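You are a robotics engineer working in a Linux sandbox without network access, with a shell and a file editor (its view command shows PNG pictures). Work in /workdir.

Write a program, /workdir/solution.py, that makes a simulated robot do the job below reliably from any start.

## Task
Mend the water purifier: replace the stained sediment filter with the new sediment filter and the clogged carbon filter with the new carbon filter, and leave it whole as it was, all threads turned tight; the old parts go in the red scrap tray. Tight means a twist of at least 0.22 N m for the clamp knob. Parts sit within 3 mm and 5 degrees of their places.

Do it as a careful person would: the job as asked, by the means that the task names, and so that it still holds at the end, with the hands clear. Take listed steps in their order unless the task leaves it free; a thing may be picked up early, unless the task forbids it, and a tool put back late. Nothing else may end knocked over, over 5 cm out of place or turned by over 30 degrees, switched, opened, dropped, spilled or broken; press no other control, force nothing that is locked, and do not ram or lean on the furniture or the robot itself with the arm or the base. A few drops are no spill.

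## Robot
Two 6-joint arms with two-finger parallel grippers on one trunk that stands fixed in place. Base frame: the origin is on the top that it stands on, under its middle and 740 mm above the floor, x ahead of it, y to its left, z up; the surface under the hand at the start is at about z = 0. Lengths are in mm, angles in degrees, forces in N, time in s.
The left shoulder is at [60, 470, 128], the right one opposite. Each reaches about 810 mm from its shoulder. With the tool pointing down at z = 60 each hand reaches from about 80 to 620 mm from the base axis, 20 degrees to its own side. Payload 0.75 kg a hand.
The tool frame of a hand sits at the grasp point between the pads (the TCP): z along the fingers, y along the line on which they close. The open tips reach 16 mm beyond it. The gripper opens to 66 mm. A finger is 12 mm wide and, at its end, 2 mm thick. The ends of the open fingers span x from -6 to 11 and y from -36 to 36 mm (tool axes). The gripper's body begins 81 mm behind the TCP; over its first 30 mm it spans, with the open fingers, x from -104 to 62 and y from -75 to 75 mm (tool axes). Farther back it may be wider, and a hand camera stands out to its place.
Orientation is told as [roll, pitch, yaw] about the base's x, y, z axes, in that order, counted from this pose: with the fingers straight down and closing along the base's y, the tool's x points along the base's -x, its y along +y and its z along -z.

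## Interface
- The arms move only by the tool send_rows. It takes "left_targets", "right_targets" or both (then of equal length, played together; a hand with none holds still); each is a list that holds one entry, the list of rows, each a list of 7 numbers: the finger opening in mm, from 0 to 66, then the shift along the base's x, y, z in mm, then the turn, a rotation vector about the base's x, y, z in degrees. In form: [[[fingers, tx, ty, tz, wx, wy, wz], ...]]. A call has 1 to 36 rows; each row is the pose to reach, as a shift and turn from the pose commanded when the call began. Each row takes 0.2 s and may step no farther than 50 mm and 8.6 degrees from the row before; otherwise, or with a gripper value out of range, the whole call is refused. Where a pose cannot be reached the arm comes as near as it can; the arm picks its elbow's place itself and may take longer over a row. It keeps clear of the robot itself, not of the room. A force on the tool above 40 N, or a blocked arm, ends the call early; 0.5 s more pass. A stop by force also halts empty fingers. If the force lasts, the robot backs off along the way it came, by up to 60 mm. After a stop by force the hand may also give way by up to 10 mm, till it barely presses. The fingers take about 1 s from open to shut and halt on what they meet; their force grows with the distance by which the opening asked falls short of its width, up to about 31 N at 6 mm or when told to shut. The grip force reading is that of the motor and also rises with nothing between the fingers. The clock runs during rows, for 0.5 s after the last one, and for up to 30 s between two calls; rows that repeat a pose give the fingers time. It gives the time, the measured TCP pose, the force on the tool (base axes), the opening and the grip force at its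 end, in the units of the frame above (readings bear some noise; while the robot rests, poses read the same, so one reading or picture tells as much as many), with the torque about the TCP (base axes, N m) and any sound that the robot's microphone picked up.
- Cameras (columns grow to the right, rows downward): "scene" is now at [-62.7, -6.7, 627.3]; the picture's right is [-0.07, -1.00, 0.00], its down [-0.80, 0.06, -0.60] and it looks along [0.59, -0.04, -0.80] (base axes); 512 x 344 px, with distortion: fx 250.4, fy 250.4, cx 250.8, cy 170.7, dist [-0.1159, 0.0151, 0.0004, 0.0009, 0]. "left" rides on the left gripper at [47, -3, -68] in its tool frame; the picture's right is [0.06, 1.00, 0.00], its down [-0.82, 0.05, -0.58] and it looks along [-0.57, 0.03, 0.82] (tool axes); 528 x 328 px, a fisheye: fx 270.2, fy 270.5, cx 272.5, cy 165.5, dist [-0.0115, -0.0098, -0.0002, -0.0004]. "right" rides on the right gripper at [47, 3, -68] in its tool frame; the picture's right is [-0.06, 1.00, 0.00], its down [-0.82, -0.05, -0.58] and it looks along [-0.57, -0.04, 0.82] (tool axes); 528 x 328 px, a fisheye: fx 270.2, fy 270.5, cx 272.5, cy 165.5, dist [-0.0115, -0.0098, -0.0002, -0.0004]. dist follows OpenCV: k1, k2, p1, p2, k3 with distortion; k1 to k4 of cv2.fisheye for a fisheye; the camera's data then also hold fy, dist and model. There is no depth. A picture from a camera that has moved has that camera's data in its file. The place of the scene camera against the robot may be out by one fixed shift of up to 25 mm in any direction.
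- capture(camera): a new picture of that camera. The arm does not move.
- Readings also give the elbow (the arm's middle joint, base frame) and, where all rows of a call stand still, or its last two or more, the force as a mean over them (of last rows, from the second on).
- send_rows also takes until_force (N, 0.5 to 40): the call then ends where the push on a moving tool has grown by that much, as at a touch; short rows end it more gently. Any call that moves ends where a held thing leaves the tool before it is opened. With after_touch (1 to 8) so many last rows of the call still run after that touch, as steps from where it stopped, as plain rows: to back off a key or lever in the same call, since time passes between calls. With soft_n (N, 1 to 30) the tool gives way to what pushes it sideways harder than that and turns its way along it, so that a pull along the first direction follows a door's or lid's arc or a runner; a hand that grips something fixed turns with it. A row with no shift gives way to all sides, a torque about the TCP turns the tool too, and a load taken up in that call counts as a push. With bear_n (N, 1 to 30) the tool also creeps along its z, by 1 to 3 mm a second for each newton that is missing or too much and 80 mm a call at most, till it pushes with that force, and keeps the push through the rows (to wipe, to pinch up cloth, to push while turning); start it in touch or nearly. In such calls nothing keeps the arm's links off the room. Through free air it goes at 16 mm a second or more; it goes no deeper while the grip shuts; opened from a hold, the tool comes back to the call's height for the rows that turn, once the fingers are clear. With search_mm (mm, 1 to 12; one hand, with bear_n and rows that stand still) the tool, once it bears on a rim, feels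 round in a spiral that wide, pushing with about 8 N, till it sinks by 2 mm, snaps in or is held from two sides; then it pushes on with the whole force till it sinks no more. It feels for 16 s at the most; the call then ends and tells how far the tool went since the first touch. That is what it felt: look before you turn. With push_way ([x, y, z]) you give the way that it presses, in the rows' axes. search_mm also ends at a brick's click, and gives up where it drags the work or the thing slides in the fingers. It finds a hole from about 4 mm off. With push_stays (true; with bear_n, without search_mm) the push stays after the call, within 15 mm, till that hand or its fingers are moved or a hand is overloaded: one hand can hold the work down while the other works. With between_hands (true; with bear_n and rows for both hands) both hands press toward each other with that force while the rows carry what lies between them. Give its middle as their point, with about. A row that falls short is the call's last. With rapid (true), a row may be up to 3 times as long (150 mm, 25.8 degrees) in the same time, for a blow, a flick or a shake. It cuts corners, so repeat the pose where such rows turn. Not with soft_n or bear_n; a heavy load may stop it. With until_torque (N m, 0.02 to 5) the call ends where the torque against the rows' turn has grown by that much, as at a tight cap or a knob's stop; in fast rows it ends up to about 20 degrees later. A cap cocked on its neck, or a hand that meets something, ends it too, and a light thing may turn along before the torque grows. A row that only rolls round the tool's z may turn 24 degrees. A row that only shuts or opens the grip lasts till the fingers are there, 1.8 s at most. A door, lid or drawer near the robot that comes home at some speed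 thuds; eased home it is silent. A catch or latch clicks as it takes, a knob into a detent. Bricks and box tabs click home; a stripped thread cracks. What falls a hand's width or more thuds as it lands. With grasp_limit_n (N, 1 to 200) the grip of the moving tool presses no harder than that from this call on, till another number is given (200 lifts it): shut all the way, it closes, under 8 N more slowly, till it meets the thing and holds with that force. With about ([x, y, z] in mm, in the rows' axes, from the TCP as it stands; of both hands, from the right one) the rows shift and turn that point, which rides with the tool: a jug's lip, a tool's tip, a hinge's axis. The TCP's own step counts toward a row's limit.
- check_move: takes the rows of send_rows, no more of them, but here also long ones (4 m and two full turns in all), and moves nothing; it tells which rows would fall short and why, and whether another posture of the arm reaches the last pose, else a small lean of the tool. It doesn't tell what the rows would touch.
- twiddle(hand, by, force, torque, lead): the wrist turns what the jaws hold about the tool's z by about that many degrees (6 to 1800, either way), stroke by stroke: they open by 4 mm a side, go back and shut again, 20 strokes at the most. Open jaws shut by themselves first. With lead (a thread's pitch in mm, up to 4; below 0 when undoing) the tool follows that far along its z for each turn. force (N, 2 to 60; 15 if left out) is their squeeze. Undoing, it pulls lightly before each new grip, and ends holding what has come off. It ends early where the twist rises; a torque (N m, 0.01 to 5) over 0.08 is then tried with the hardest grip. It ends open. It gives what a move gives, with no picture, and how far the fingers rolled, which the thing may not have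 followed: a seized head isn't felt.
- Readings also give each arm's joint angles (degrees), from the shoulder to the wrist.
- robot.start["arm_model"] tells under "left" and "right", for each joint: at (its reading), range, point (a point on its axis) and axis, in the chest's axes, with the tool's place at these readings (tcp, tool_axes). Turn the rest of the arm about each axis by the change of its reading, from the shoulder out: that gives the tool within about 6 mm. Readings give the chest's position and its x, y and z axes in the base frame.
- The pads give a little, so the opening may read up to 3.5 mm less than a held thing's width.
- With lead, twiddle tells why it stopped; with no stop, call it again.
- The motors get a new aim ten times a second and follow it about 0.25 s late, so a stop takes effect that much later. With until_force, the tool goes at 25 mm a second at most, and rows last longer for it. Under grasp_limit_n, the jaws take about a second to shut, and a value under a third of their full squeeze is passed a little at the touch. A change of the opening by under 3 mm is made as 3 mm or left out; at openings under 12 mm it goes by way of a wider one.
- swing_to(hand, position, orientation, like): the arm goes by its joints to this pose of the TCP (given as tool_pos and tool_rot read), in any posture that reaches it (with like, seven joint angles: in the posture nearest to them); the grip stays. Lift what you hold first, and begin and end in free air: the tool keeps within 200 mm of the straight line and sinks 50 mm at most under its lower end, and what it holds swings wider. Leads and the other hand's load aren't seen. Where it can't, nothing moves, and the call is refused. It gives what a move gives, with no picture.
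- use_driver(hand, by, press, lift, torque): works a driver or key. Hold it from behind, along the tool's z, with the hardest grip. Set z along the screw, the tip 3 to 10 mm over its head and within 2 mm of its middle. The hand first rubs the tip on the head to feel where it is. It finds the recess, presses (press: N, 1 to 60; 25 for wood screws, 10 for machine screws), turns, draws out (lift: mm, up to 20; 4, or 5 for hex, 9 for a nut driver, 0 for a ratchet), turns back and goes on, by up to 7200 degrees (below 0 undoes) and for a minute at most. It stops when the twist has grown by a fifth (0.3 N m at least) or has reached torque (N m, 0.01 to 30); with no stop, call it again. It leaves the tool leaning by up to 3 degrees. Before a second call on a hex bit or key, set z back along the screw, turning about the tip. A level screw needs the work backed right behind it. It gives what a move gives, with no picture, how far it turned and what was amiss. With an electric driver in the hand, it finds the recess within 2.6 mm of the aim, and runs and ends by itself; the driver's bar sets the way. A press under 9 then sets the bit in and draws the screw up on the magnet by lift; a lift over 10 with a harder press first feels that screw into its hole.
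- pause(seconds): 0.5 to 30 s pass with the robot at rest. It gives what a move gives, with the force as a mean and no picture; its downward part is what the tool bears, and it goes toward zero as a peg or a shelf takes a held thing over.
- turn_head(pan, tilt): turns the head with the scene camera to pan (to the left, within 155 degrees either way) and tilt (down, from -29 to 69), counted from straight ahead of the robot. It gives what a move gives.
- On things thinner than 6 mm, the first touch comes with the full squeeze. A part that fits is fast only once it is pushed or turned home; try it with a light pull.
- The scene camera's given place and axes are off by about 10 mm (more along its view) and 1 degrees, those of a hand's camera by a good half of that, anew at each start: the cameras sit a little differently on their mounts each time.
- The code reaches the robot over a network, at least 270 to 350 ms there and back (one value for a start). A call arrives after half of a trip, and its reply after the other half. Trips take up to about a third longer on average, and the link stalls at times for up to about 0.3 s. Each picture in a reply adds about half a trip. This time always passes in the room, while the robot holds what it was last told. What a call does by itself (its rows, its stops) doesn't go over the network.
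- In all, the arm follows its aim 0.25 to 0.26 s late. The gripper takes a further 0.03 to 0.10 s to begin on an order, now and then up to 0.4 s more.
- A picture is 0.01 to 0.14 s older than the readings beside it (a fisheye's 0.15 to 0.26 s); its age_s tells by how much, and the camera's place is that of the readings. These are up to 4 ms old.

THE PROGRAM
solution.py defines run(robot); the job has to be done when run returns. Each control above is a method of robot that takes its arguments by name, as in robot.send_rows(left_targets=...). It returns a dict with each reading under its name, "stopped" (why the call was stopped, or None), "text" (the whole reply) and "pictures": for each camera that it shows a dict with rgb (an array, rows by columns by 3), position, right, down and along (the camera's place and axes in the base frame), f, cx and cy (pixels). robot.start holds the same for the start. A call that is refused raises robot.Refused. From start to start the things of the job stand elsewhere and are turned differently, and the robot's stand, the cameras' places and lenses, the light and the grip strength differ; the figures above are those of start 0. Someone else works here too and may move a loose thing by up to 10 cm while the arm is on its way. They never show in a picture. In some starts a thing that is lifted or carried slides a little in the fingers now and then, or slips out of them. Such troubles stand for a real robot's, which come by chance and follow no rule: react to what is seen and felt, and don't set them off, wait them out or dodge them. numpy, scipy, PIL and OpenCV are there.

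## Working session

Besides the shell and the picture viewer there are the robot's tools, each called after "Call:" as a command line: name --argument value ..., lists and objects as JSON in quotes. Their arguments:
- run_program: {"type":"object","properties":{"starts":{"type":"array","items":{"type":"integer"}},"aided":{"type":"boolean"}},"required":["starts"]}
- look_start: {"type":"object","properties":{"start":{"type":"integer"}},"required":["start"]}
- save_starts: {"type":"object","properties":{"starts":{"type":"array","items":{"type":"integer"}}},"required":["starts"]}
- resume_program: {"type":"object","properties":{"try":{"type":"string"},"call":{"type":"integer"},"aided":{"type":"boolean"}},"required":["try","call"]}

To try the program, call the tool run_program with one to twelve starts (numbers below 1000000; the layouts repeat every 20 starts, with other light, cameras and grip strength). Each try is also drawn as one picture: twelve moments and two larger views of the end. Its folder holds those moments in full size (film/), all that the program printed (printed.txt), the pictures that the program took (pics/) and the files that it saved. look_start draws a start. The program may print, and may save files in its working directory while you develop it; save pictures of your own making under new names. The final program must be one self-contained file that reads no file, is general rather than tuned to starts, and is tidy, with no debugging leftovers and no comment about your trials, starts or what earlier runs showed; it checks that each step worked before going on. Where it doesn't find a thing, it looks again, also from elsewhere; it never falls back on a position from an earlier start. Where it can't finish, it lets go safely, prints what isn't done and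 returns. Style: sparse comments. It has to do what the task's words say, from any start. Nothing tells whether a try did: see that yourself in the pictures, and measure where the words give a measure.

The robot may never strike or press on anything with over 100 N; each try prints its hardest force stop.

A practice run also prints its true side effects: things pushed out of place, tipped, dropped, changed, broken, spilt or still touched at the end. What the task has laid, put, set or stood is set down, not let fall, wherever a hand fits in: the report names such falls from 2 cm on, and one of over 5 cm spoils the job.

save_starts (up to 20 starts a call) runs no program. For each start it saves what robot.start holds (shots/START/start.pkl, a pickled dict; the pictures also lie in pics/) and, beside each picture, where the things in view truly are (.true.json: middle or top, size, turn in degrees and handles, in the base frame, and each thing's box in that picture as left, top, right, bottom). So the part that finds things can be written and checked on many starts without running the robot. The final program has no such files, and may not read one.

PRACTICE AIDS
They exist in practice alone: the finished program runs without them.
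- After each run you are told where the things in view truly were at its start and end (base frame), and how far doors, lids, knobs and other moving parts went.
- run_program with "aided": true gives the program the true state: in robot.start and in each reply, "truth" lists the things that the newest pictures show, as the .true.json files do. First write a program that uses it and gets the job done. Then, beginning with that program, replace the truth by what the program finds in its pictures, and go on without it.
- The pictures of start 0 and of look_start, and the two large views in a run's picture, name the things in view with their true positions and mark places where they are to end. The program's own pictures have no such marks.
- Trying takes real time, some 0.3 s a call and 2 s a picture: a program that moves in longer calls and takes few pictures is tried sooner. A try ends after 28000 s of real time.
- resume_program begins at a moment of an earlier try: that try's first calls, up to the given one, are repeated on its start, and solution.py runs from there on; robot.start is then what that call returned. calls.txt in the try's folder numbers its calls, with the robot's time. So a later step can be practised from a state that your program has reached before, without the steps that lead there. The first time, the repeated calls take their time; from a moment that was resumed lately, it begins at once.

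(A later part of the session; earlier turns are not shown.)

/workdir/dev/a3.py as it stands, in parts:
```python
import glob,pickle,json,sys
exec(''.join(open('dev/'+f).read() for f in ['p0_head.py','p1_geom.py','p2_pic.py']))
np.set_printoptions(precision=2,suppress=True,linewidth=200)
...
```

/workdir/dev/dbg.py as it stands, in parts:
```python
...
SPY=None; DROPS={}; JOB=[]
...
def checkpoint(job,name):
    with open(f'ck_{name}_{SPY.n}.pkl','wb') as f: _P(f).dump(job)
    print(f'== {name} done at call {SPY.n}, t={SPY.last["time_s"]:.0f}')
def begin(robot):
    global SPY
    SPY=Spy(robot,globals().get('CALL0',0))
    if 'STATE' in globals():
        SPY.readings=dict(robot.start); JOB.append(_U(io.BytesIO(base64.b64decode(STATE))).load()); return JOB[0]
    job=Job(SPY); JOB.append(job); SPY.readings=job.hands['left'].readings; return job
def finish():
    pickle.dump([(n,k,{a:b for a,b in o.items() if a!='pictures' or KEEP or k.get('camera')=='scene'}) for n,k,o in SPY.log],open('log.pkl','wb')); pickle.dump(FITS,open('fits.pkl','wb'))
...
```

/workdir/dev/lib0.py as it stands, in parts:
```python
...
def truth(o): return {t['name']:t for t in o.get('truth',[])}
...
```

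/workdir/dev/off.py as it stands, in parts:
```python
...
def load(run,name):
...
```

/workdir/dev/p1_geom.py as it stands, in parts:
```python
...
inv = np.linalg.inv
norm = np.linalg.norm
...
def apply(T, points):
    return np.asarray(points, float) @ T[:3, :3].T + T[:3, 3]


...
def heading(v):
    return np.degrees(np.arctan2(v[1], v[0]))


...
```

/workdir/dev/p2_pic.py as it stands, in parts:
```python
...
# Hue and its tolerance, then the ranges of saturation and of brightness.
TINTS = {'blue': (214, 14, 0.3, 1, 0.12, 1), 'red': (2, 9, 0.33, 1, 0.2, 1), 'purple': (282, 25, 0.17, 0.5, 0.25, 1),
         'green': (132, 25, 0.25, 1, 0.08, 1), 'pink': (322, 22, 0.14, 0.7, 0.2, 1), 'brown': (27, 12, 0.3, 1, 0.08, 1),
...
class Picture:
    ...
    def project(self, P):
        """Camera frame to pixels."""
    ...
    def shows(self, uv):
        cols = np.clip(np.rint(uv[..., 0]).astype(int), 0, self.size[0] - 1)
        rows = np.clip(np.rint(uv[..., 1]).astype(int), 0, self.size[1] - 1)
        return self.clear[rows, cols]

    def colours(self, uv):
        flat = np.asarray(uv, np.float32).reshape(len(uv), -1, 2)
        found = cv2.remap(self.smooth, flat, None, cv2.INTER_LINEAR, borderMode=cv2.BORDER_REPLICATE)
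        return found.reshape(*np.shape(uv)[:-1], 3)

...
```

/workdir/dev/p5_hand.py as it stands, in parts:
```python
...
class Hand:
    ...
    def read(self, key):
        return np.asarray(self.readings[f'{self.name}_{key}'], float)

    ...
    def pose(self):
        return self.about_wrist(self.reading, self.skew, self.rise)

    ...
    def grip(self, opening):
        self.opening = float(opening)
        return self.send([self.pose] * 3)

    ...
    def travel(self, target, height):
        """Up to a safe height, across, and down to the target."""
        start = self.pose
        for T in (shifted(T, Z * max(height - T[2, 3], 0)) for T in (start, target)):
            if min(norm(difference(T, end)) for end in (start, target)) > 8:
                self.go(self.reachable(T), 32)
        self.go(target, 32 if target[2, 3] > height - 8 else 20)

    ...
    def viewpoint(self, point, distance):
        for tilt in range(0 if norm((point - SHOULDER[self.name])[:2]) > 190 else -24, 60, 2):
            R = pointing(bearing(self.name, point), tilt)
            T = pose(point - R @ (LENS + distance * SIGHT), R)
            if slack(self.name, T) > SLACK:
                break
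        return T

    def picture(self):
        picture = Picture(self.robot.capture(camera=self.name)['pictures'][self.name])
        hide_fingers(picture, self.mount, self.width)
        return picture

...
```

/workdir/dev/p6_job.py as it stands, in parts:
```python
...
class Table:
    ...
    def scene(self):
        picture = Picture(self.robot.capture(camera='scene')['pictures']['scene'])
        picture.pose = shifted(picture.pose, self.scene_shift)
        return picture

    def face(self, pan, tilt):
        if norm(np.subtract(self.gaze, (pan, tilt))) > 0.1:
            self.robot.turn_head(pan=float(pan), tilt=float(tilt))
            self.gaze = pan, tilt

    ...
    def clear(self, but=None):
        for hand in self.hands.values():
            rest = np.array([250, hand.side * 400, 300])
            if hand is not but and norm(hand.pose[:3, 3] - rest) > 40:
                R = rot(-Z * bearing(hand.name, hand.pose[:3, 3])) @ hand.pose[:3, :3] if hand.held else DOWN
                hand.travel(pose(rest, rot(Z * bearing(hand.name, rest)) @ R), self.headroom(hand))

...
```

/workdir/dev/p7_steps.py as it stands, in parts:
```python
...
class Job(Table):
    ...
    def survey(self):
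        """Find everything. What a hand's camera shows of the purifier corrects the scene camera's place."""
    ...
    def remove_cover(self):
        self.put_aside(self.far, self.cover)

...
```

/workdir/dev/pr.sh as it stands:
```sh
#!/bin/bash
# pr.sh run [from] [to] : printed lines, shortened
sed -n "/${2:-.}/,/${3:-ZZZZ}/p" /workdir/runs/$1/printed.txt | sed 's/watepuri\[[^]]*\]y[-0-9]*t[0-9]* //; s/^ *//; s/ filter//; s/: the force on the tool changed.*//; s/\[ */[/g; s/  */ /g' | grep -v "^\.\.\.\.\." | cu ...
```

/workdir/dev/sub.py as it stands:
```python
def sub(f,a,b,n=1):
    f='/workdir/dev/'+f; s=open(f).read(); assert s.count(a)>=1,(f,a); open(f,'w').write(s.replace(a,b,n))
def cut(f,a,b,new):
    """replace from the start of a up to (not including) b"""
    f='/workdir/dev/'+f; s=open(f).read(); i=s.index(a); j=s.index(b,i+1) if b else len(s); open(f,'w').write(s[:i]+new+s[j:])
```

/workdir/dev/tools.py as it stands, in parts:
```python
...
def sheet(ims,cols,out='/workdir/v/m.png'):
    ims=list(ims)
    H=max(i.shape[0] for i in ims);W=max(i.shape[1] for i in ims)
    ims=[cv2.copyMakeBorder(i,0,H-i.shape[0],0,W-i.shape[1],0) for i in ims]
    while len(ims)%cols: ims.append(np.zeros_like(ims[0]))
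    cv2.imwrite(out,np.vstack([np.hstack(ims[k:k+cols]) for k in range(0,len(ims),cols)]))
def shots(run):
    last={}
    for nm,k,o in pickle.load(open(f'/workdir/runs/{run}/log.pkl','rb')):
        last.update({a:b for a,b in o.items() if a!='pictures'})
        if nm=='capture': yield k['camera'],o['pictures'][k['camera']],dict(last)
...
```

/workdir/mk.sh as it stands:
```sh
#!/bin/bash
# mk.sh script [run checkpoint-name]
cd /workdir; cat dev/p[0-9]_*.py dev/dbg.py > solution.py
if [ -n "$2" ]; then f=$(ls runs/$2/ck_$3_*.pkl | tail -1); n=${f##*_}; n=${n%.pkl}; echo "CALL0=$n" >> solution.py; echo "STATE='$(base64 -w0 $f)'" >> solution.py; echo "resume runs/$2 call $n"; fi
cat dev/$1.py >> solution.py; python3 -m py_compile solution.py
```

```bash
cd /workdir; for s in 1 2 4 5 6 7 8 9 11; do grep -hE "DIST|OUTCOME|TROUBLE" runs/037_start$s/printed.txt | sed "s/DIST \([0-9]*\).*/$s d\1/" | paste - - | sed "s/OUTCOME//; s/'//g; s/\.0//g; s/ filter//"; done; dev/pr.sh 037_start0
```

```text
1 d61	 new sediment [285.6 297.7  40. ] {centre: [329, 325, 54], yaw: -94, tilt: 0, foot_top_z: [4, 104]}
1 d53	 new carbon [303.2 238.7  41.7] {centre: [336, 267, 54], yaw: -82, tilt: 0, foot_top_z: [4, 104]}
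1 d92	 cover [218.1  66.7 194.3] {centre: [367, 189, 39], yaw: 0, tilt: 180, foot_top_z: [0, 78]}
2 d86	 new sediment [251.  140.8  72. ] {centre: [274, 186, 54], yaw: 14, tilt: 0, foot_top_z: [4, 104]}
2 d67	 new carbon [288.6 135.7  48. ] {centre: [339, 157, 54], yaw: -55, tilt: 0, foot_top_z: [4, 104]}
2 d152	 cover [204.1  63.4 177.1] {centre: [103, 243, 39], yaw: 62, tilt: 180, foot_top_z: [0, 78]}
4 d138	 new sediment [188.5 232.4 132.5] {centre: [142, 294, 22], yaw: -94, tilt: 90, foot_top_z: [-1, 45]}
4 d76	 new carbon [273.7 249.2 140.2] {centre: [279, 260, 54], yaw: -94, tilt: 0, foot_top_z: [4, 104]}
4 d116	 cover [263.2 -10.  191. ] {centre: [177, -58, 75], yaw: -93, tilt: 90, foot_top_z: [0, 150]}
5 d104	 new sediment [250.8 250.3  40.6] {centre: [319, 299, 54], yaw: -82, tilt: 0, foot_top_z: [4, 104]}
5 d56	 new carbon [312.6 210.2  88.6] {centre: [348, 241, 54], yaw: -87, tilt: 0, foot_top_z: [4, 104]}
5 d76	 cover [360.6   1.6 195.1] {centre: [380, 18, 168], yaw: -130, tilt: 4, foot_top_z: [125, 212]}
6 d37	 new sediment [357.9 306.4  39.8] {centre: [382, 329, 54], yaw: -83, tilt: 0, foot_top_z: [4, 104]}
6 d117	 new carbon [273.9 219.   70.2] {centre: [395, 258, 26], yaw: -81, tilt: 90, foot_top_z: [4, 48]}
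6 d87	 cover [244.6  51.  189.5] {centre: [265, 301, 41], yaw: 109, tilt: 163, foot_top_z: [-21, 104]}
7 d52	 new sediment [335.4 270.4  41.6] {centre: [369, 294, 54], yaw: -87, tilt: 0, foot_top_z: [4, 104]}
7 d118	 new carbon [271.3 154.5  95.9] {centre: [219, 175, 22], yaw: -87, tilt: 90, foot_top_z: [-8, 53]}
7 d168	 cover [222.9  91.7 158.3] {centre: [194, 272, 41], yaw: 84, tilt: 165, foot_top_z: [-19, 102]}
8 d112	 new sediment [229.8 251.6  37.9] {centre: [353, 305, 26], yaw: -73, tilt: 90, foot_top_z: [2, 50]}
8 d72	 new carbon [271.8 247.3  43.3] {centre: [345, 254, 54], yaw: -71, tilt: 0, foot_top_z: [4, 104]}
8 d101	 cover [195.3 -63.3 192.7] {centre: [191, -297, 39], yaw: 49, tilt: 180, foot_top_z: [0, 78]}
9 d83	 new sediment [283.1 263.1  39.3] {centre: [336, 309, 54], yaw: -87, tilt: 0, foot_top_z: [4, 104]}
9 d96	 new carbon [257.4 201.7  59.7] {centre: [313, 236, 54], yaw: -87, tilt: 0, foot_top_z: [4, 104]}
9 d108	 cover [237.4 -68.  193. ] {centre: [453, -161, 41], yaw: -164, tilt: 168, foot_top_z: [-14, 96]}
11 d72	 new sediment [288.4 258.4  30.4] {centre: [379, 317, 26], yaw: 97, tilt: 90, foot_top_z: [0, 52]}
11 d137	 new carbon [279.4 165.5  73.1] {centre: [285, 138, 22], yaw: -25, tilt: 90, foot_top_z: [-7, 51]}
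11 d117	 cover [233.6  27.8 193.6] {centre: [76, 224, 39], yaw: -178, tilt: 180, foot_top_z: [0, 78]}
spot #5 purifier ok q0.83 c0.96 4.5s [260.7 -97.7 0. ] y-42 puricove[264, -94, 164]y-132t0
look #7 r purifier ok q0.86 c1.00 7.3s [267.7 -91.6] y-46.7 d [7. 6.1] skew [0.2 -0.2] rise 4.2 puricove[264, -94, 164]y-132t0
spot #9 purifier ok q0.88 c0.96 8.6s [259.5 -97.7 0. ] y-42 puricove[264, -94, 164]y-132t0
spot #10 scrap tray ok q0.97 c0.98 1.2s [307.8 -330.2 0. ] y0 redscra[302, -334, 15]y-90t0
spot #11 spares tray FAIL q0.72 c0.31 1.3s [300. 0. 0.] y0 purpspar[300, 253, 7]y-87t0
spot #13 spares tray FAIL q0.67 c0.33 2.1s [300. 0. 0.] y0 purpspar[300, 253, 7]y-87t0
spot #15 spares tray FAIL q0.74 c0.32 1.1s [300. 0. 0.] y0 purpspar[300, 253, 7]y-87t0
spot #17 spares tray FAIL q0.74 c0.30 0.4s [300. 0. 0.] y0 purpspar[300, 253, 7]y-87t0
spot #19 spares tray FAIL q0.64 c0.38 0.8s [300. 0. 0.] y0 purpspar[300, 253, 7]y-87t0
Traceback (most recent call last):
File "<frozen runpy>", line 203, in _run_module_as_main
File "<frozen runpy>", line 88, in _run_code
File "solution.py", line 1571, in run
job.survey()
~~~~~~~~~~^^
File "solution.py", line 1150, in survey
self.find(thing, 480)
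~~~~~~~~~^^^^^^^^^^^^
File "solution.py", line 877, in find
raise Trouble(f'the {thing.name} is not to be seen')
<run_path>.Trouble: the spares tray is not to be seen
```

```bash
cd /workdir; python3 - <<'EOF'
exec(open('/workdir/dev/tools.py').read())
ims=[]
for s in (1,2,4,5,6,7,8,9,11):
    P=[(c,p) for c,p,l in shots(f'037_start{s}')]
    ims.append(P[-2][1]['rgb'][:,:,::-1])
sheet(ims,3)
EOF
```

```text
(no output)
```

View /workdir/v/m.png

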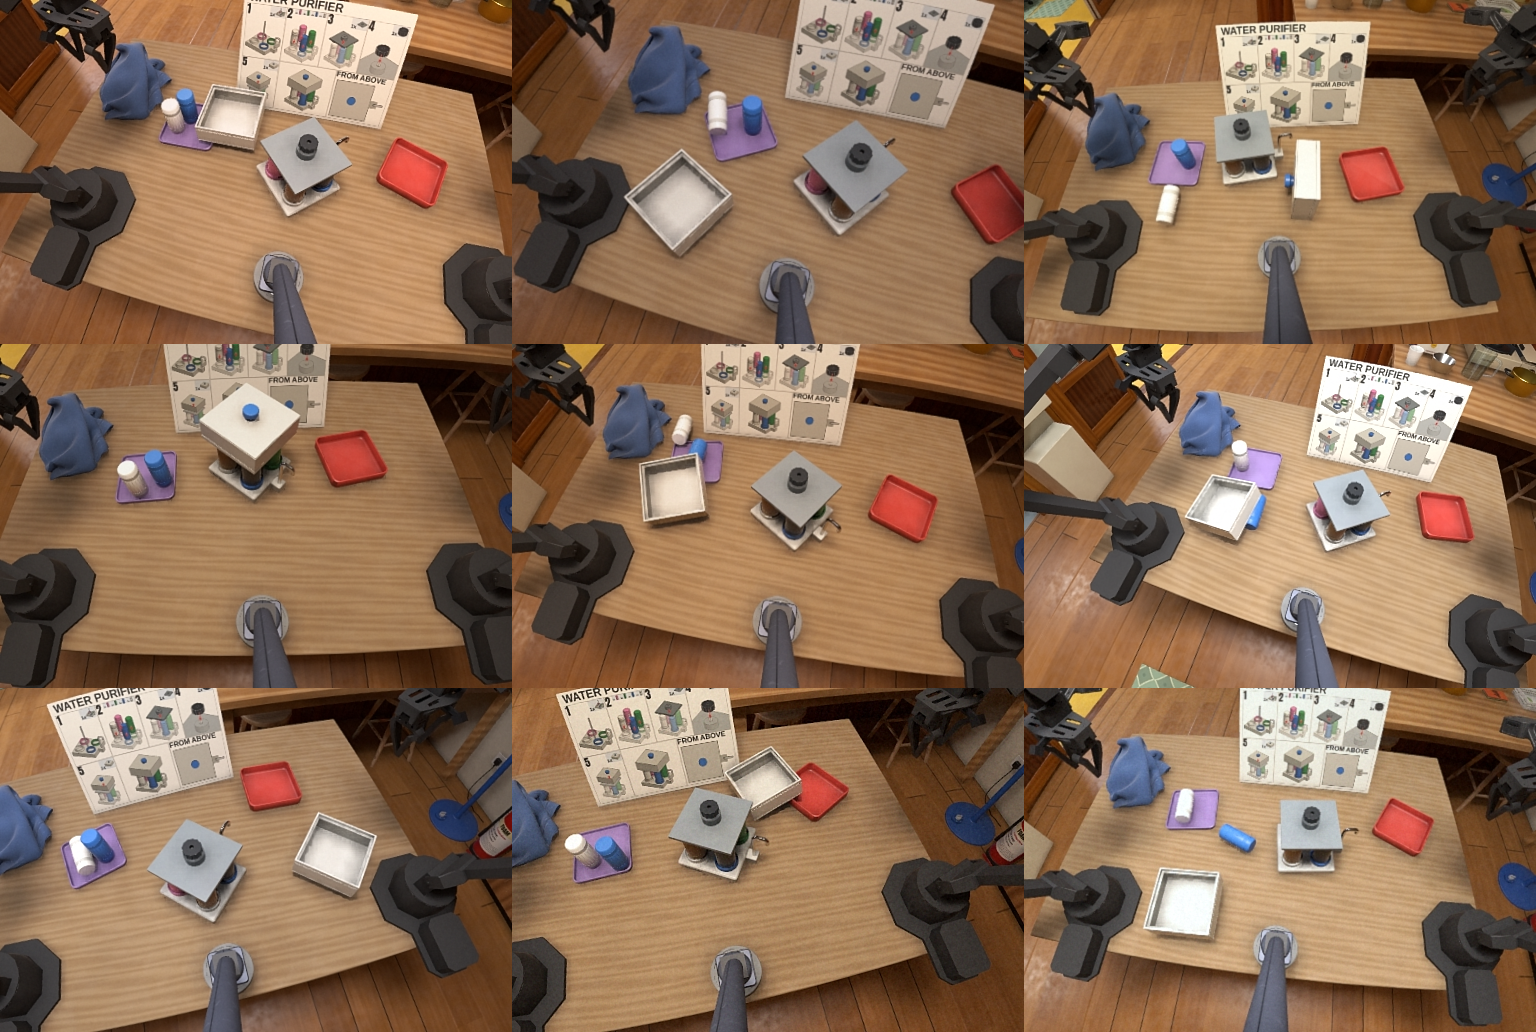

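```bash
cd /workdir; python3 - <<'EOF'
exec(open('/workdir/dev/tools.py').read())
ims=[]
for s,i in ((2,-1),(4,-1),(7,-1),(11,-1)):
    P=[(c,p) for c,p,l in shots(f'037_start{s}')]
    ims.append(cv2.resize(P[i][1]['rgb'][:,:,::-1],None,fx=1.4,fy=1.4,interpolation=cv2.INTER_CUBIC))
P=[p for c,p,l in shots('037_start0') if c=='scene']
ims.append(cv2.resize(P[1]['rgb'][140:290,40:280,::-1],None,fx=3,fy=3,interpolation=cv2.INTER_CUBIC))
p=Picture(P[1]); hsv=cv2.cvtColor(p.smooth/255,cv2.COLOR_RGB2HSV); print(hsv[205:232:6,130:182:10].reshape(-1,3).T)
P=[p for c,p,l in shots('037_start11')]
import re
L=pickle.load(open('runs/037_start11/log.pkl','rb')); n=[int(f.split('drop')[1].split('_')[0]) for f in sorted(glob.glob('runs/037_start11/ck_drop*'))]; print(n)
o=[x for x in L[sorted(n)[1]:] if x[0]=='capture'][0]
ims.append(cv2.resize(list(o[2]['pictures'].values())[0]['rgb'][:,:,::-1],None,fx=1.4,fy=1.4,interpolation=cv2.INTER_CUBIC))
sheet(ims,2)
EOF
```

```text
[[ 24.44  12.19 330.38 276.93 231.67 317.53  14.4  325.6  306.67 304.82 293.98 316.31 339.87 305.18 304.97 303.6  303.49 318.01 316.4  305.8  303.82 303.21 302.01   0.9  353.41 329.83 357.15  18.06
   26.89  29.1 ]
 [  0.39   0.21   0.23   0.26   0.47   0.24   0.3    0.24   0.23   0.22   0.24   0.23   0.24   0.23   0.23   0.22   0.24   0.23   0.28   0.23   0.24   0.22   0.23   0.27   0.24   0.26   0.3    0.4
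    0.44   0.49]
 [  0.84   0.82   0.55   0.69   0.47   0.64   0.79   0.62   0.69   0.79   0.7    0.67   0.7    0.79   0.8    0.87   0.8    0.71   0.59   0.85   0.85   0.88   0.78   0.63   0.79   0.67   0.59   0.6
    0.75   0.82]]
[32, 55, 77]
```

View /workdir/v/m.png

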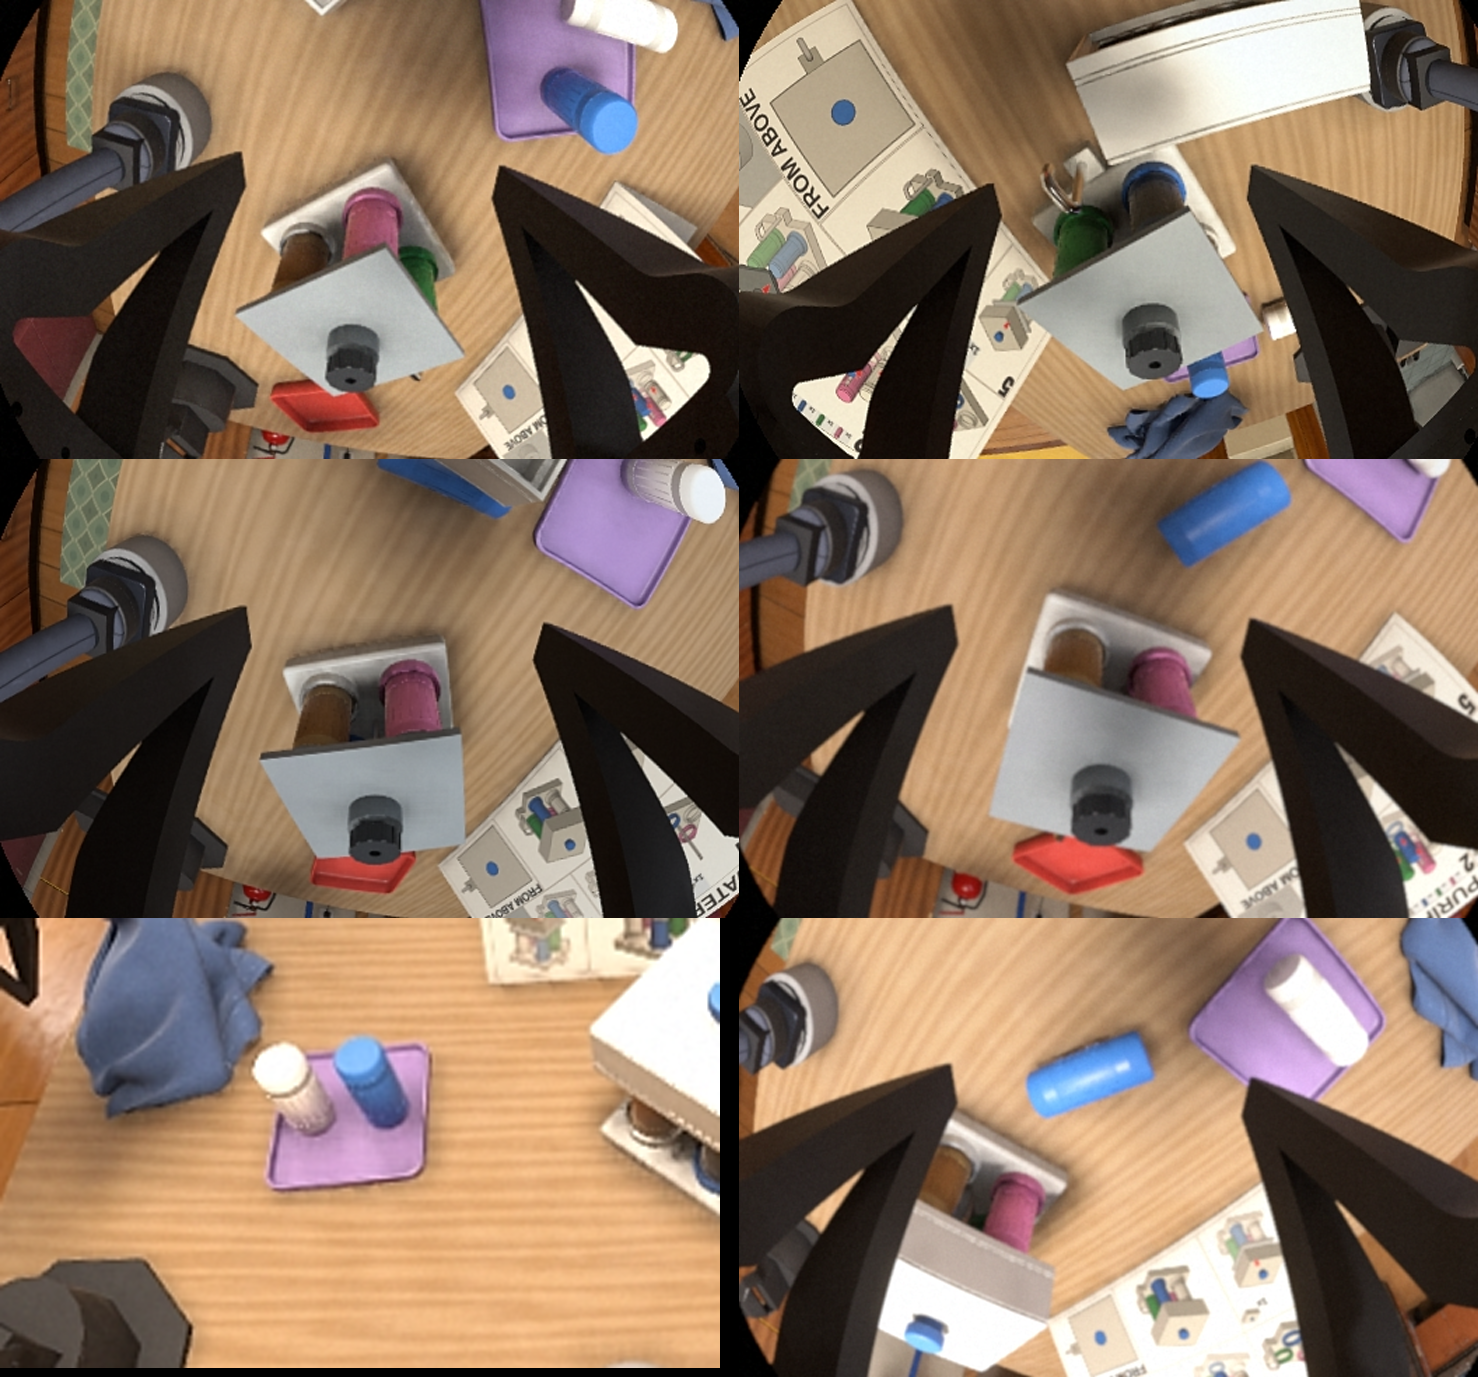

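```bash
cd /workdir; cat > dev/a17.py <<'EOF'
exec(open('/workdir/dev/tools.py').read())
G=np.array([(x,y,0) for x in range(60,460,10) for y in range(-560,561,10)],float)
def wood(p):
    uv=p.project(apply(inv(p.pose),G)); c=p.colours(uv[p.shows(uv)][:,None])[:,0]
    c=c[(c[:,0]>c[:,1])&(c[:,1]>c[:,2])&(c.max(1)<250)&(c[:,0]>1.25*c[:,2])&(c[:,0]>70)]; return np.median(c/c[:,1:2],0),np.median(c[:,1]),len(c)
for s in range(20):
    S=pickle.load(open(f'/workdir/shots/{s}/start.pkl','rb')); t={x['name']:x for x in json.load(open(glob.glob(f'/workdir/shots/{s}/pics/*scene.true.json')[0]))['things']}
    out=[]
    for c in ('scene','left','right'):
        p=Picture(S['pictures'][c]); w,g,n=wood(p); out.append('%.2f %.2f g%3d'%(w[0],w[2],g))
        if c=='scene':
            tr=t['purple spares tray']; uv=p.project(apply(inv(p.pose),np.array(tr['centre'])+[[-35,y,0] for y in range(-40,41,8)])); col=np.median(p.colours(uv[:,None])[:,0],0)
            h=lambda c: cv2.cvtColor(np.float32(c/255)[None,None],cv2.COLOR_RGB2HSV)[0,0]
            out.append(f'tray {h(col)[0]:.0f} {h(col)[1]:.2f} -> {h(col*[1.3,1,.68]/w)[0]:.0f} {h(col*[1.3,1,.68]/w)[1]:.2f}')
    print(s,*out,sep=' | ')
EOF
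python3 dev/a17.py
```

```text
0 | 1.32 0.70 g167 | tray 304 0.23 -> 307 0.22 | 1.27 0.72 g174 | 1.32 0.69 g129
1 | 1.32 0.72 g138 | tray 293 0.25 -> 302 0.21 | 1.32 0.72 g121 | 1.24 0.74 g115
2 | 1.30 0.73 g115 | tray 319 0.19 -> 339 0.19 | 1.25 0.73 g152 | 1.33 0.70 g121
3 | 1.29 0.71 g125 | tray 283 0.28 -> 293 0.24 | 1.32 0.71 g116 | 1.36 0.70 g102
4 | 1.28 0.69 g135 | tray 292 0.23 -> 300 0.22 | 1.33 0.67 g119 | 1.27 0.69 g133
5 | 1.31 0.70 g128 | tray 293 0.26 -> 298 0.24 | 1.31 0.71 g141 | 1.35 0.68 g103
6 | 1.34 0.68 g128 | tray 303 0.25 -> 296 0.23 | 1.34 0.67 g132 | 1.35 0.67 g109
7 | 1.22 0.77 g170 | tray 270 0.30 -> 307 0.23 | 1.22 0.76 g141 | 1.31 0.72 g100
8 | 1.25 0.76 g134 | tray 277 0.25 -> 311 0.20 | 1.35 0.72 g103 | 1.29 0.75 g116
9 | 1.29 0.71 g130 | tray 283 0.26 -> 292 0.23 | 1.26 0.73 g121 | 1.30 0.71 g125
10 | 1.29 0.72 g132 | tray 295 0.17 -> 315 0.17 | 1.37 0.69 g 98 | 1.28 0.70 g112
11 | 1.22 0.75 g161 | tray 273 0.25 -> 312 0.20 | 1.25 0.75 g161 | 1.28 0.73 g117
12 | 1.29 0.69 g135 | tray 302 0.19 -> 309 0.20 | 1.33 0.68 g105 | 1.30 0.69 g115
13 | 1.27 0.74 g135 | tray 311 0.12 -> 350 0.14 | 1.32 0.72 g116 | 1.32 0.71 g101
14 | 1.23 0.77 g137 | tray 269 0.31 -> 303 0.22 | 1.21 0.77 g142 | 1.28 0.76 g121
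15 | 1.24 0.75 g139 | tray 274 0.30 -> 302 0.23 | 1.25 0.75 g134 | 1.17 0.77 g115
16 | 1.22 0.75 g142 | tray 297 0.13 -> 348 0.18 | 1.31 0.72 g130 | 1.31 0.72 g112
17 | 1.24 0.74 g157 | tray 275 0.29 -> 299 0.24 | 1.30 0.70 g129 | 1.30 0.71 g 99
18 | 1.28 0.71 g129 | tray 289 0.21 -> 305 0.19 | 1.31 0.70 g118 | 1.25 0.72 g127
19 | 1.33 0.73 g143 | tray 355 0.20 -> 12 0.23 | 1.28 0.74 g135 | 1.30 0.75 g141
```

```bash
cd /workdir; python3 - <<'EOF'
exec(open('/workdir/dev/sub.py').read())
sub('p2_pic.py',"'purple': (282, 25, 0.17, 0.5, 0.25, 1)","'purple': (290, 32, 0.15, 0.5, 0.25, 1)")
EOF
cat > dev/e26.py <<'EOF'
KEEP=True
def run(robot):
    job=begin(robot)
    try:
        h=job.hands['left']
        for p,ds in (([76,224,78],(200,120)),([379,317,26],(160,110)),([285,138,22],(160,110))):
            for d in ds: h.travel(h.viewpoint(np.array(p,float),d),200 if d==ds[0] else 50); h.picture()
    finally: finish(); print('.'*2500)
EOF
ls runs/037_start11/ck*; ./mk.sh e26 037_start11 drop77
```

```text
runs/037_start11/ck_drop32_35.pkl
runs/037_start11/ck_drop55_58.pkl
runs/037_start11/ck_drop77_80.pkl
resume runs/037_start11 call 80
```

Call:
resume_program --try "runs/037_start11" --call 80 --aided true

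```text
start 11: the program ran to its end; ended at 202 s after 16 calls; force stops 0; side effects: wp carbon is still touched; picture: runs/038_start11/film.png
truly, at the start (base frame, mm): water purifier middle [283.0, -79.0, 83.0], turned -83.0 degrees; new sediment filter middle [334.0, 329.0, 54.0], turned 177.0 degrees; new carbon filter middle [390.0, 261.0, 54.0], turned -84.0 degrees; membrane filter middle [322.0, -85.0, 76.0], turned -83.0 degrees; mineral filter middle [313.0, -9.0, 76.0], turned -83.0 degrees; purifier cover middle [280.0, -51.0, 164.0], turned -83.0 degrees; stained sediment filter middle [238.0, -18.0, 76.0], turned -83.0 degrees; clogged carbon filter middle [247.0, -94.0, 76.0], turned -83.0 degrees; scrap top [388.0, -345.0, 4.0], turned -118.0 degrees; red scrap tray middle [388.0, -345.0, 15.0], turned -118.0 degrees; blue shorts middle [511.0, 528.0, 34.0], its own corners (two of the hem, then the upper outer ends) [[521.0, 574.0, 1.0], [392.0, 565.0, 1.0], [393.0, 460.0, 6.0], [541.0, 435.0, 2.0]], the middle of its top edge [435.0, 508.0, 1.0], 18% lying open; purple spares tray middle [386.0, 296.0, 7.0], turned -84.0 degrees; purifier leaflet middle [607.0, -37.0, 133.0], turned -90.0 degrees
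truly, at the end (base frame, mm): water purifier middle [283.0, -79.0, 83.0], turned -83.0 degrees; new sediment filter middle [379.0, 317.0, 26.0], turned 97.0 degrees; new carbon filter middle [285.0, 138.0, 22.0], turned -25.0 degrees; membrane filter middle [322.0, -85.0, 76.0], turned -83.0 degrees; mineral filter middle [313.0, -9.0, 76.0], turned -83.0 degrees; filter head middle [280.0, -51.0, 135.0], turned -83.0 degrees; purifier cover middle [76.0, 224.0, 39.0], turned -178.0 degrees; clamp knob middle [280.0, -51.0, 162.0], turned -83.0 degrees; stained sediment filter middle [238.0, -18.0, 76.0], turned -83.0 degrees; clogged carbon filter middle [247.0, -94.0, 76.0], turned -83.0 degrees; scrap top [388.0, -345.0, 4.0], turned -118.0 degrees; purple spares tray middle [383.0, 297.0, 7.0], turned -83.0 degrees; red scrap tray middle [388.0, -345.0, 15.0], turned -118.0 degrees; purifier leaflet middle [607.0, -37.0, 133.0], turned -90.0 degrees
..................................................................................................................................................................................................................................................................................................................................................................................................................................................................................................................................................................................................................................................................................................................................................................................................................................................................................................................................................................................................................................................................................................................................................................................................................................................................................................................................................................................................................................................................................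.................................................................................................................................................................................................................................................................................................................................................................................................................................................................................................................................................................................................................................................................................................................................................................................................................................................................................................................................................................................................................................................................................................................
```

```bash
cd /workdir; python3 - <<'EOF'
exec(open('/workdir/dev/tools.py').read())
ims=[cv2.resize(p['rgb'][:,:,::-1],None,fx=1.4,fy=1.4,interpolation=cv2.INTER_CUBIC) for c,p,l in shots('038_start11')]
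sheet(ims,2)
EOF
```

```text
(no output)
```

View /workdir/v/m.png

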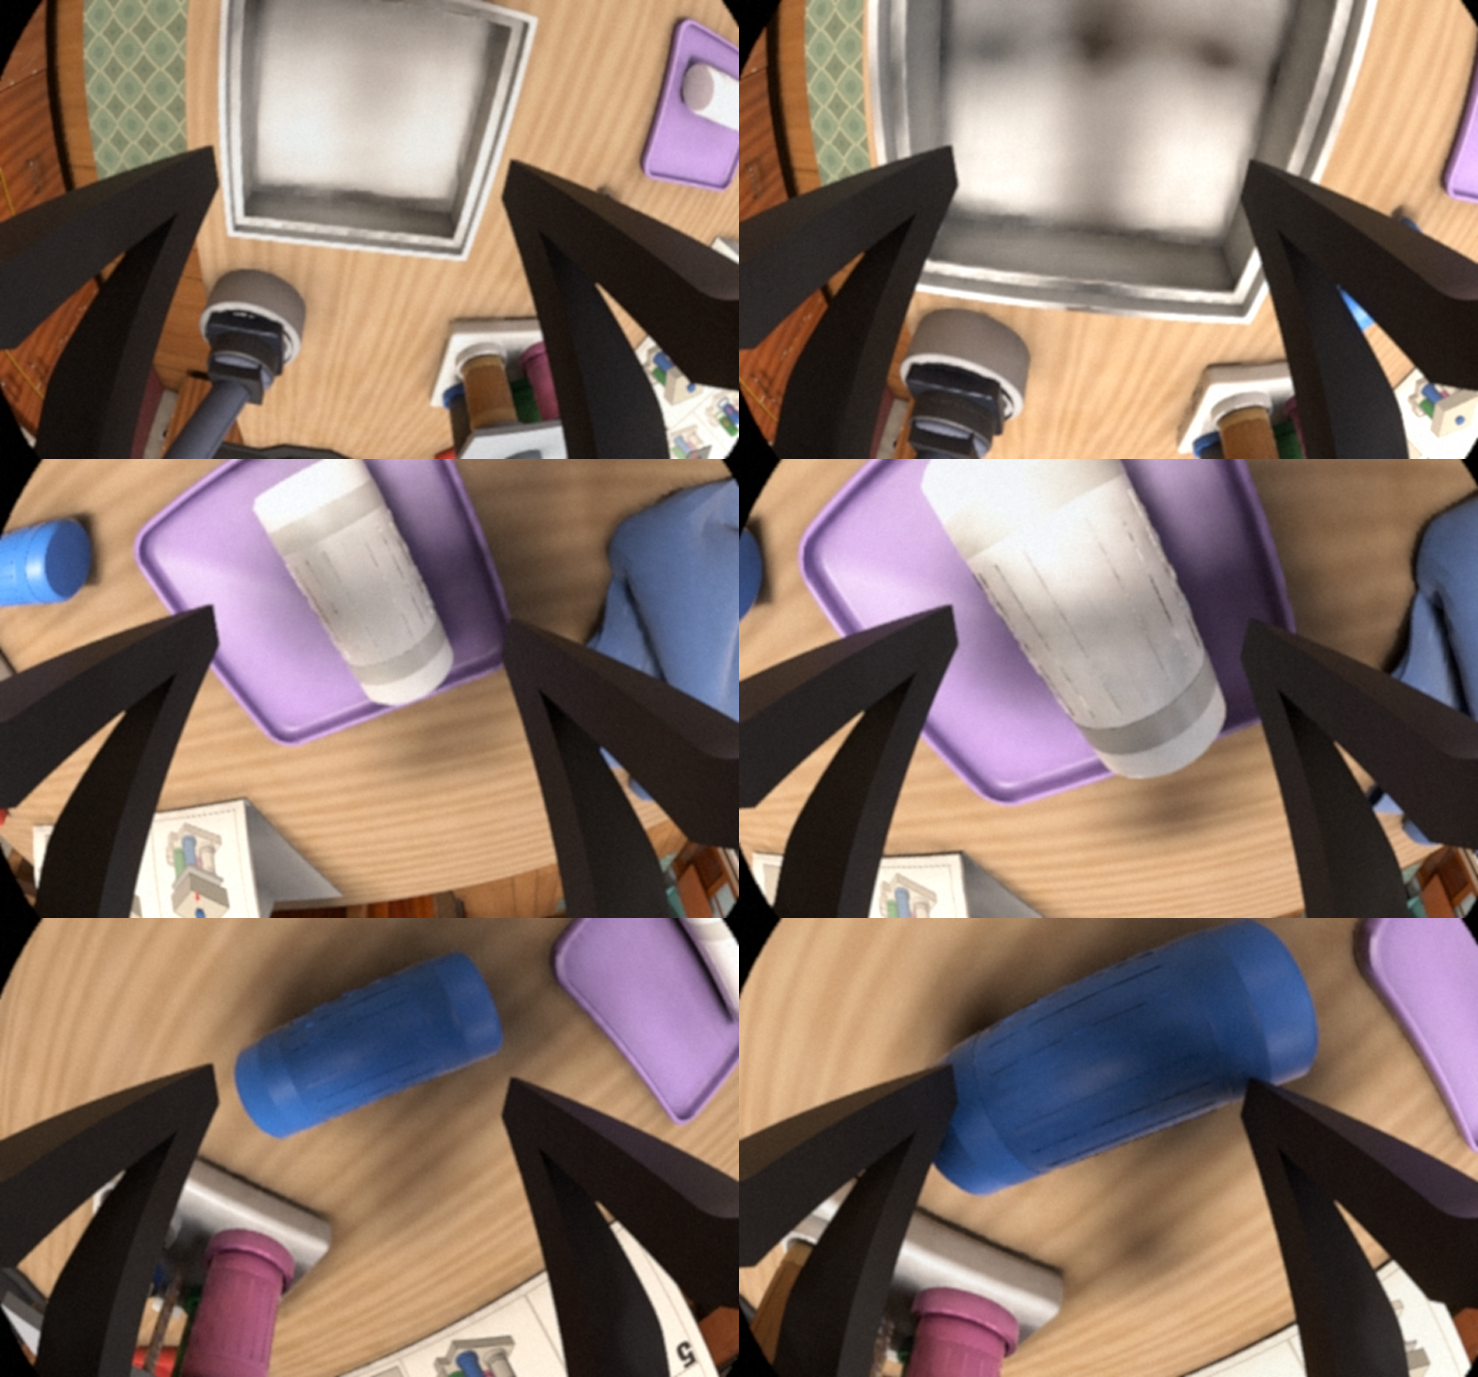

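```bash
cd /workdir; cat > dev/e27.py <<'EOF'
KEEP=True
def record(job,hand,thing):
    W=hand.pose@hand.grasp; hand.held=None; hand.grip(66); job.robot.pause(seconds=2)
    thing.pose=W; job.clear(); job.face(np.clip(heading(W[:2,3]+[60,0]),-70,70),62); job.scene(); a=SPY.n
    t=SPY.truth.get(thing.name) or {}
    checkpoint(job,'drop%d'%a)
    hand.travel(hand.viewpoint(np.array(t.get('centre',W[:3,3]),float),240),230); hand.picture()
    t=SPY.truth.get(thing.name) or t
    print('OUTCOME',thing.name,W[:3,3],{k:t.get(k) for k in('centre','yaw','tilt','foot_top_z')},'P',job.purifier.pose[:2,3])
    return t
def run(robot):
    job=begin(robot); rng=np.random.default_rng(int(robot.start['pictures']['scene']['rgb'].sum()))
    try:
        job.survey(); job.remove_cover()
        for th,step,lo,hi in ((job.knob,job.unscrew,5,130),(job.head,job.remove_head,50,160),(None,job.orient,0,0),*((o,functools.partial(job.discard,o),28,140) for o in job.old.values())):
            if th: d=rng.uniform(lo,hi); DROPS[th.name]=[d]; print('DIST',d)
            try: step()
            except Slipped:
                t=record(job,next(h for h in job.hands.values() if h.held),th)
                if th in (job.knob,job.head) and t.get('centre',[0,0,0])[2]>100 and (th is job.head or norm(np.array(t['centre'][:2])-job.purifier.pose[:2,3])<30): return
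            except Trouble as e: print('TROUBLE',e); return
    finally: finish(); print('.'*2500)
EOF
./mk.sh e27
```

```text
(no output)
```

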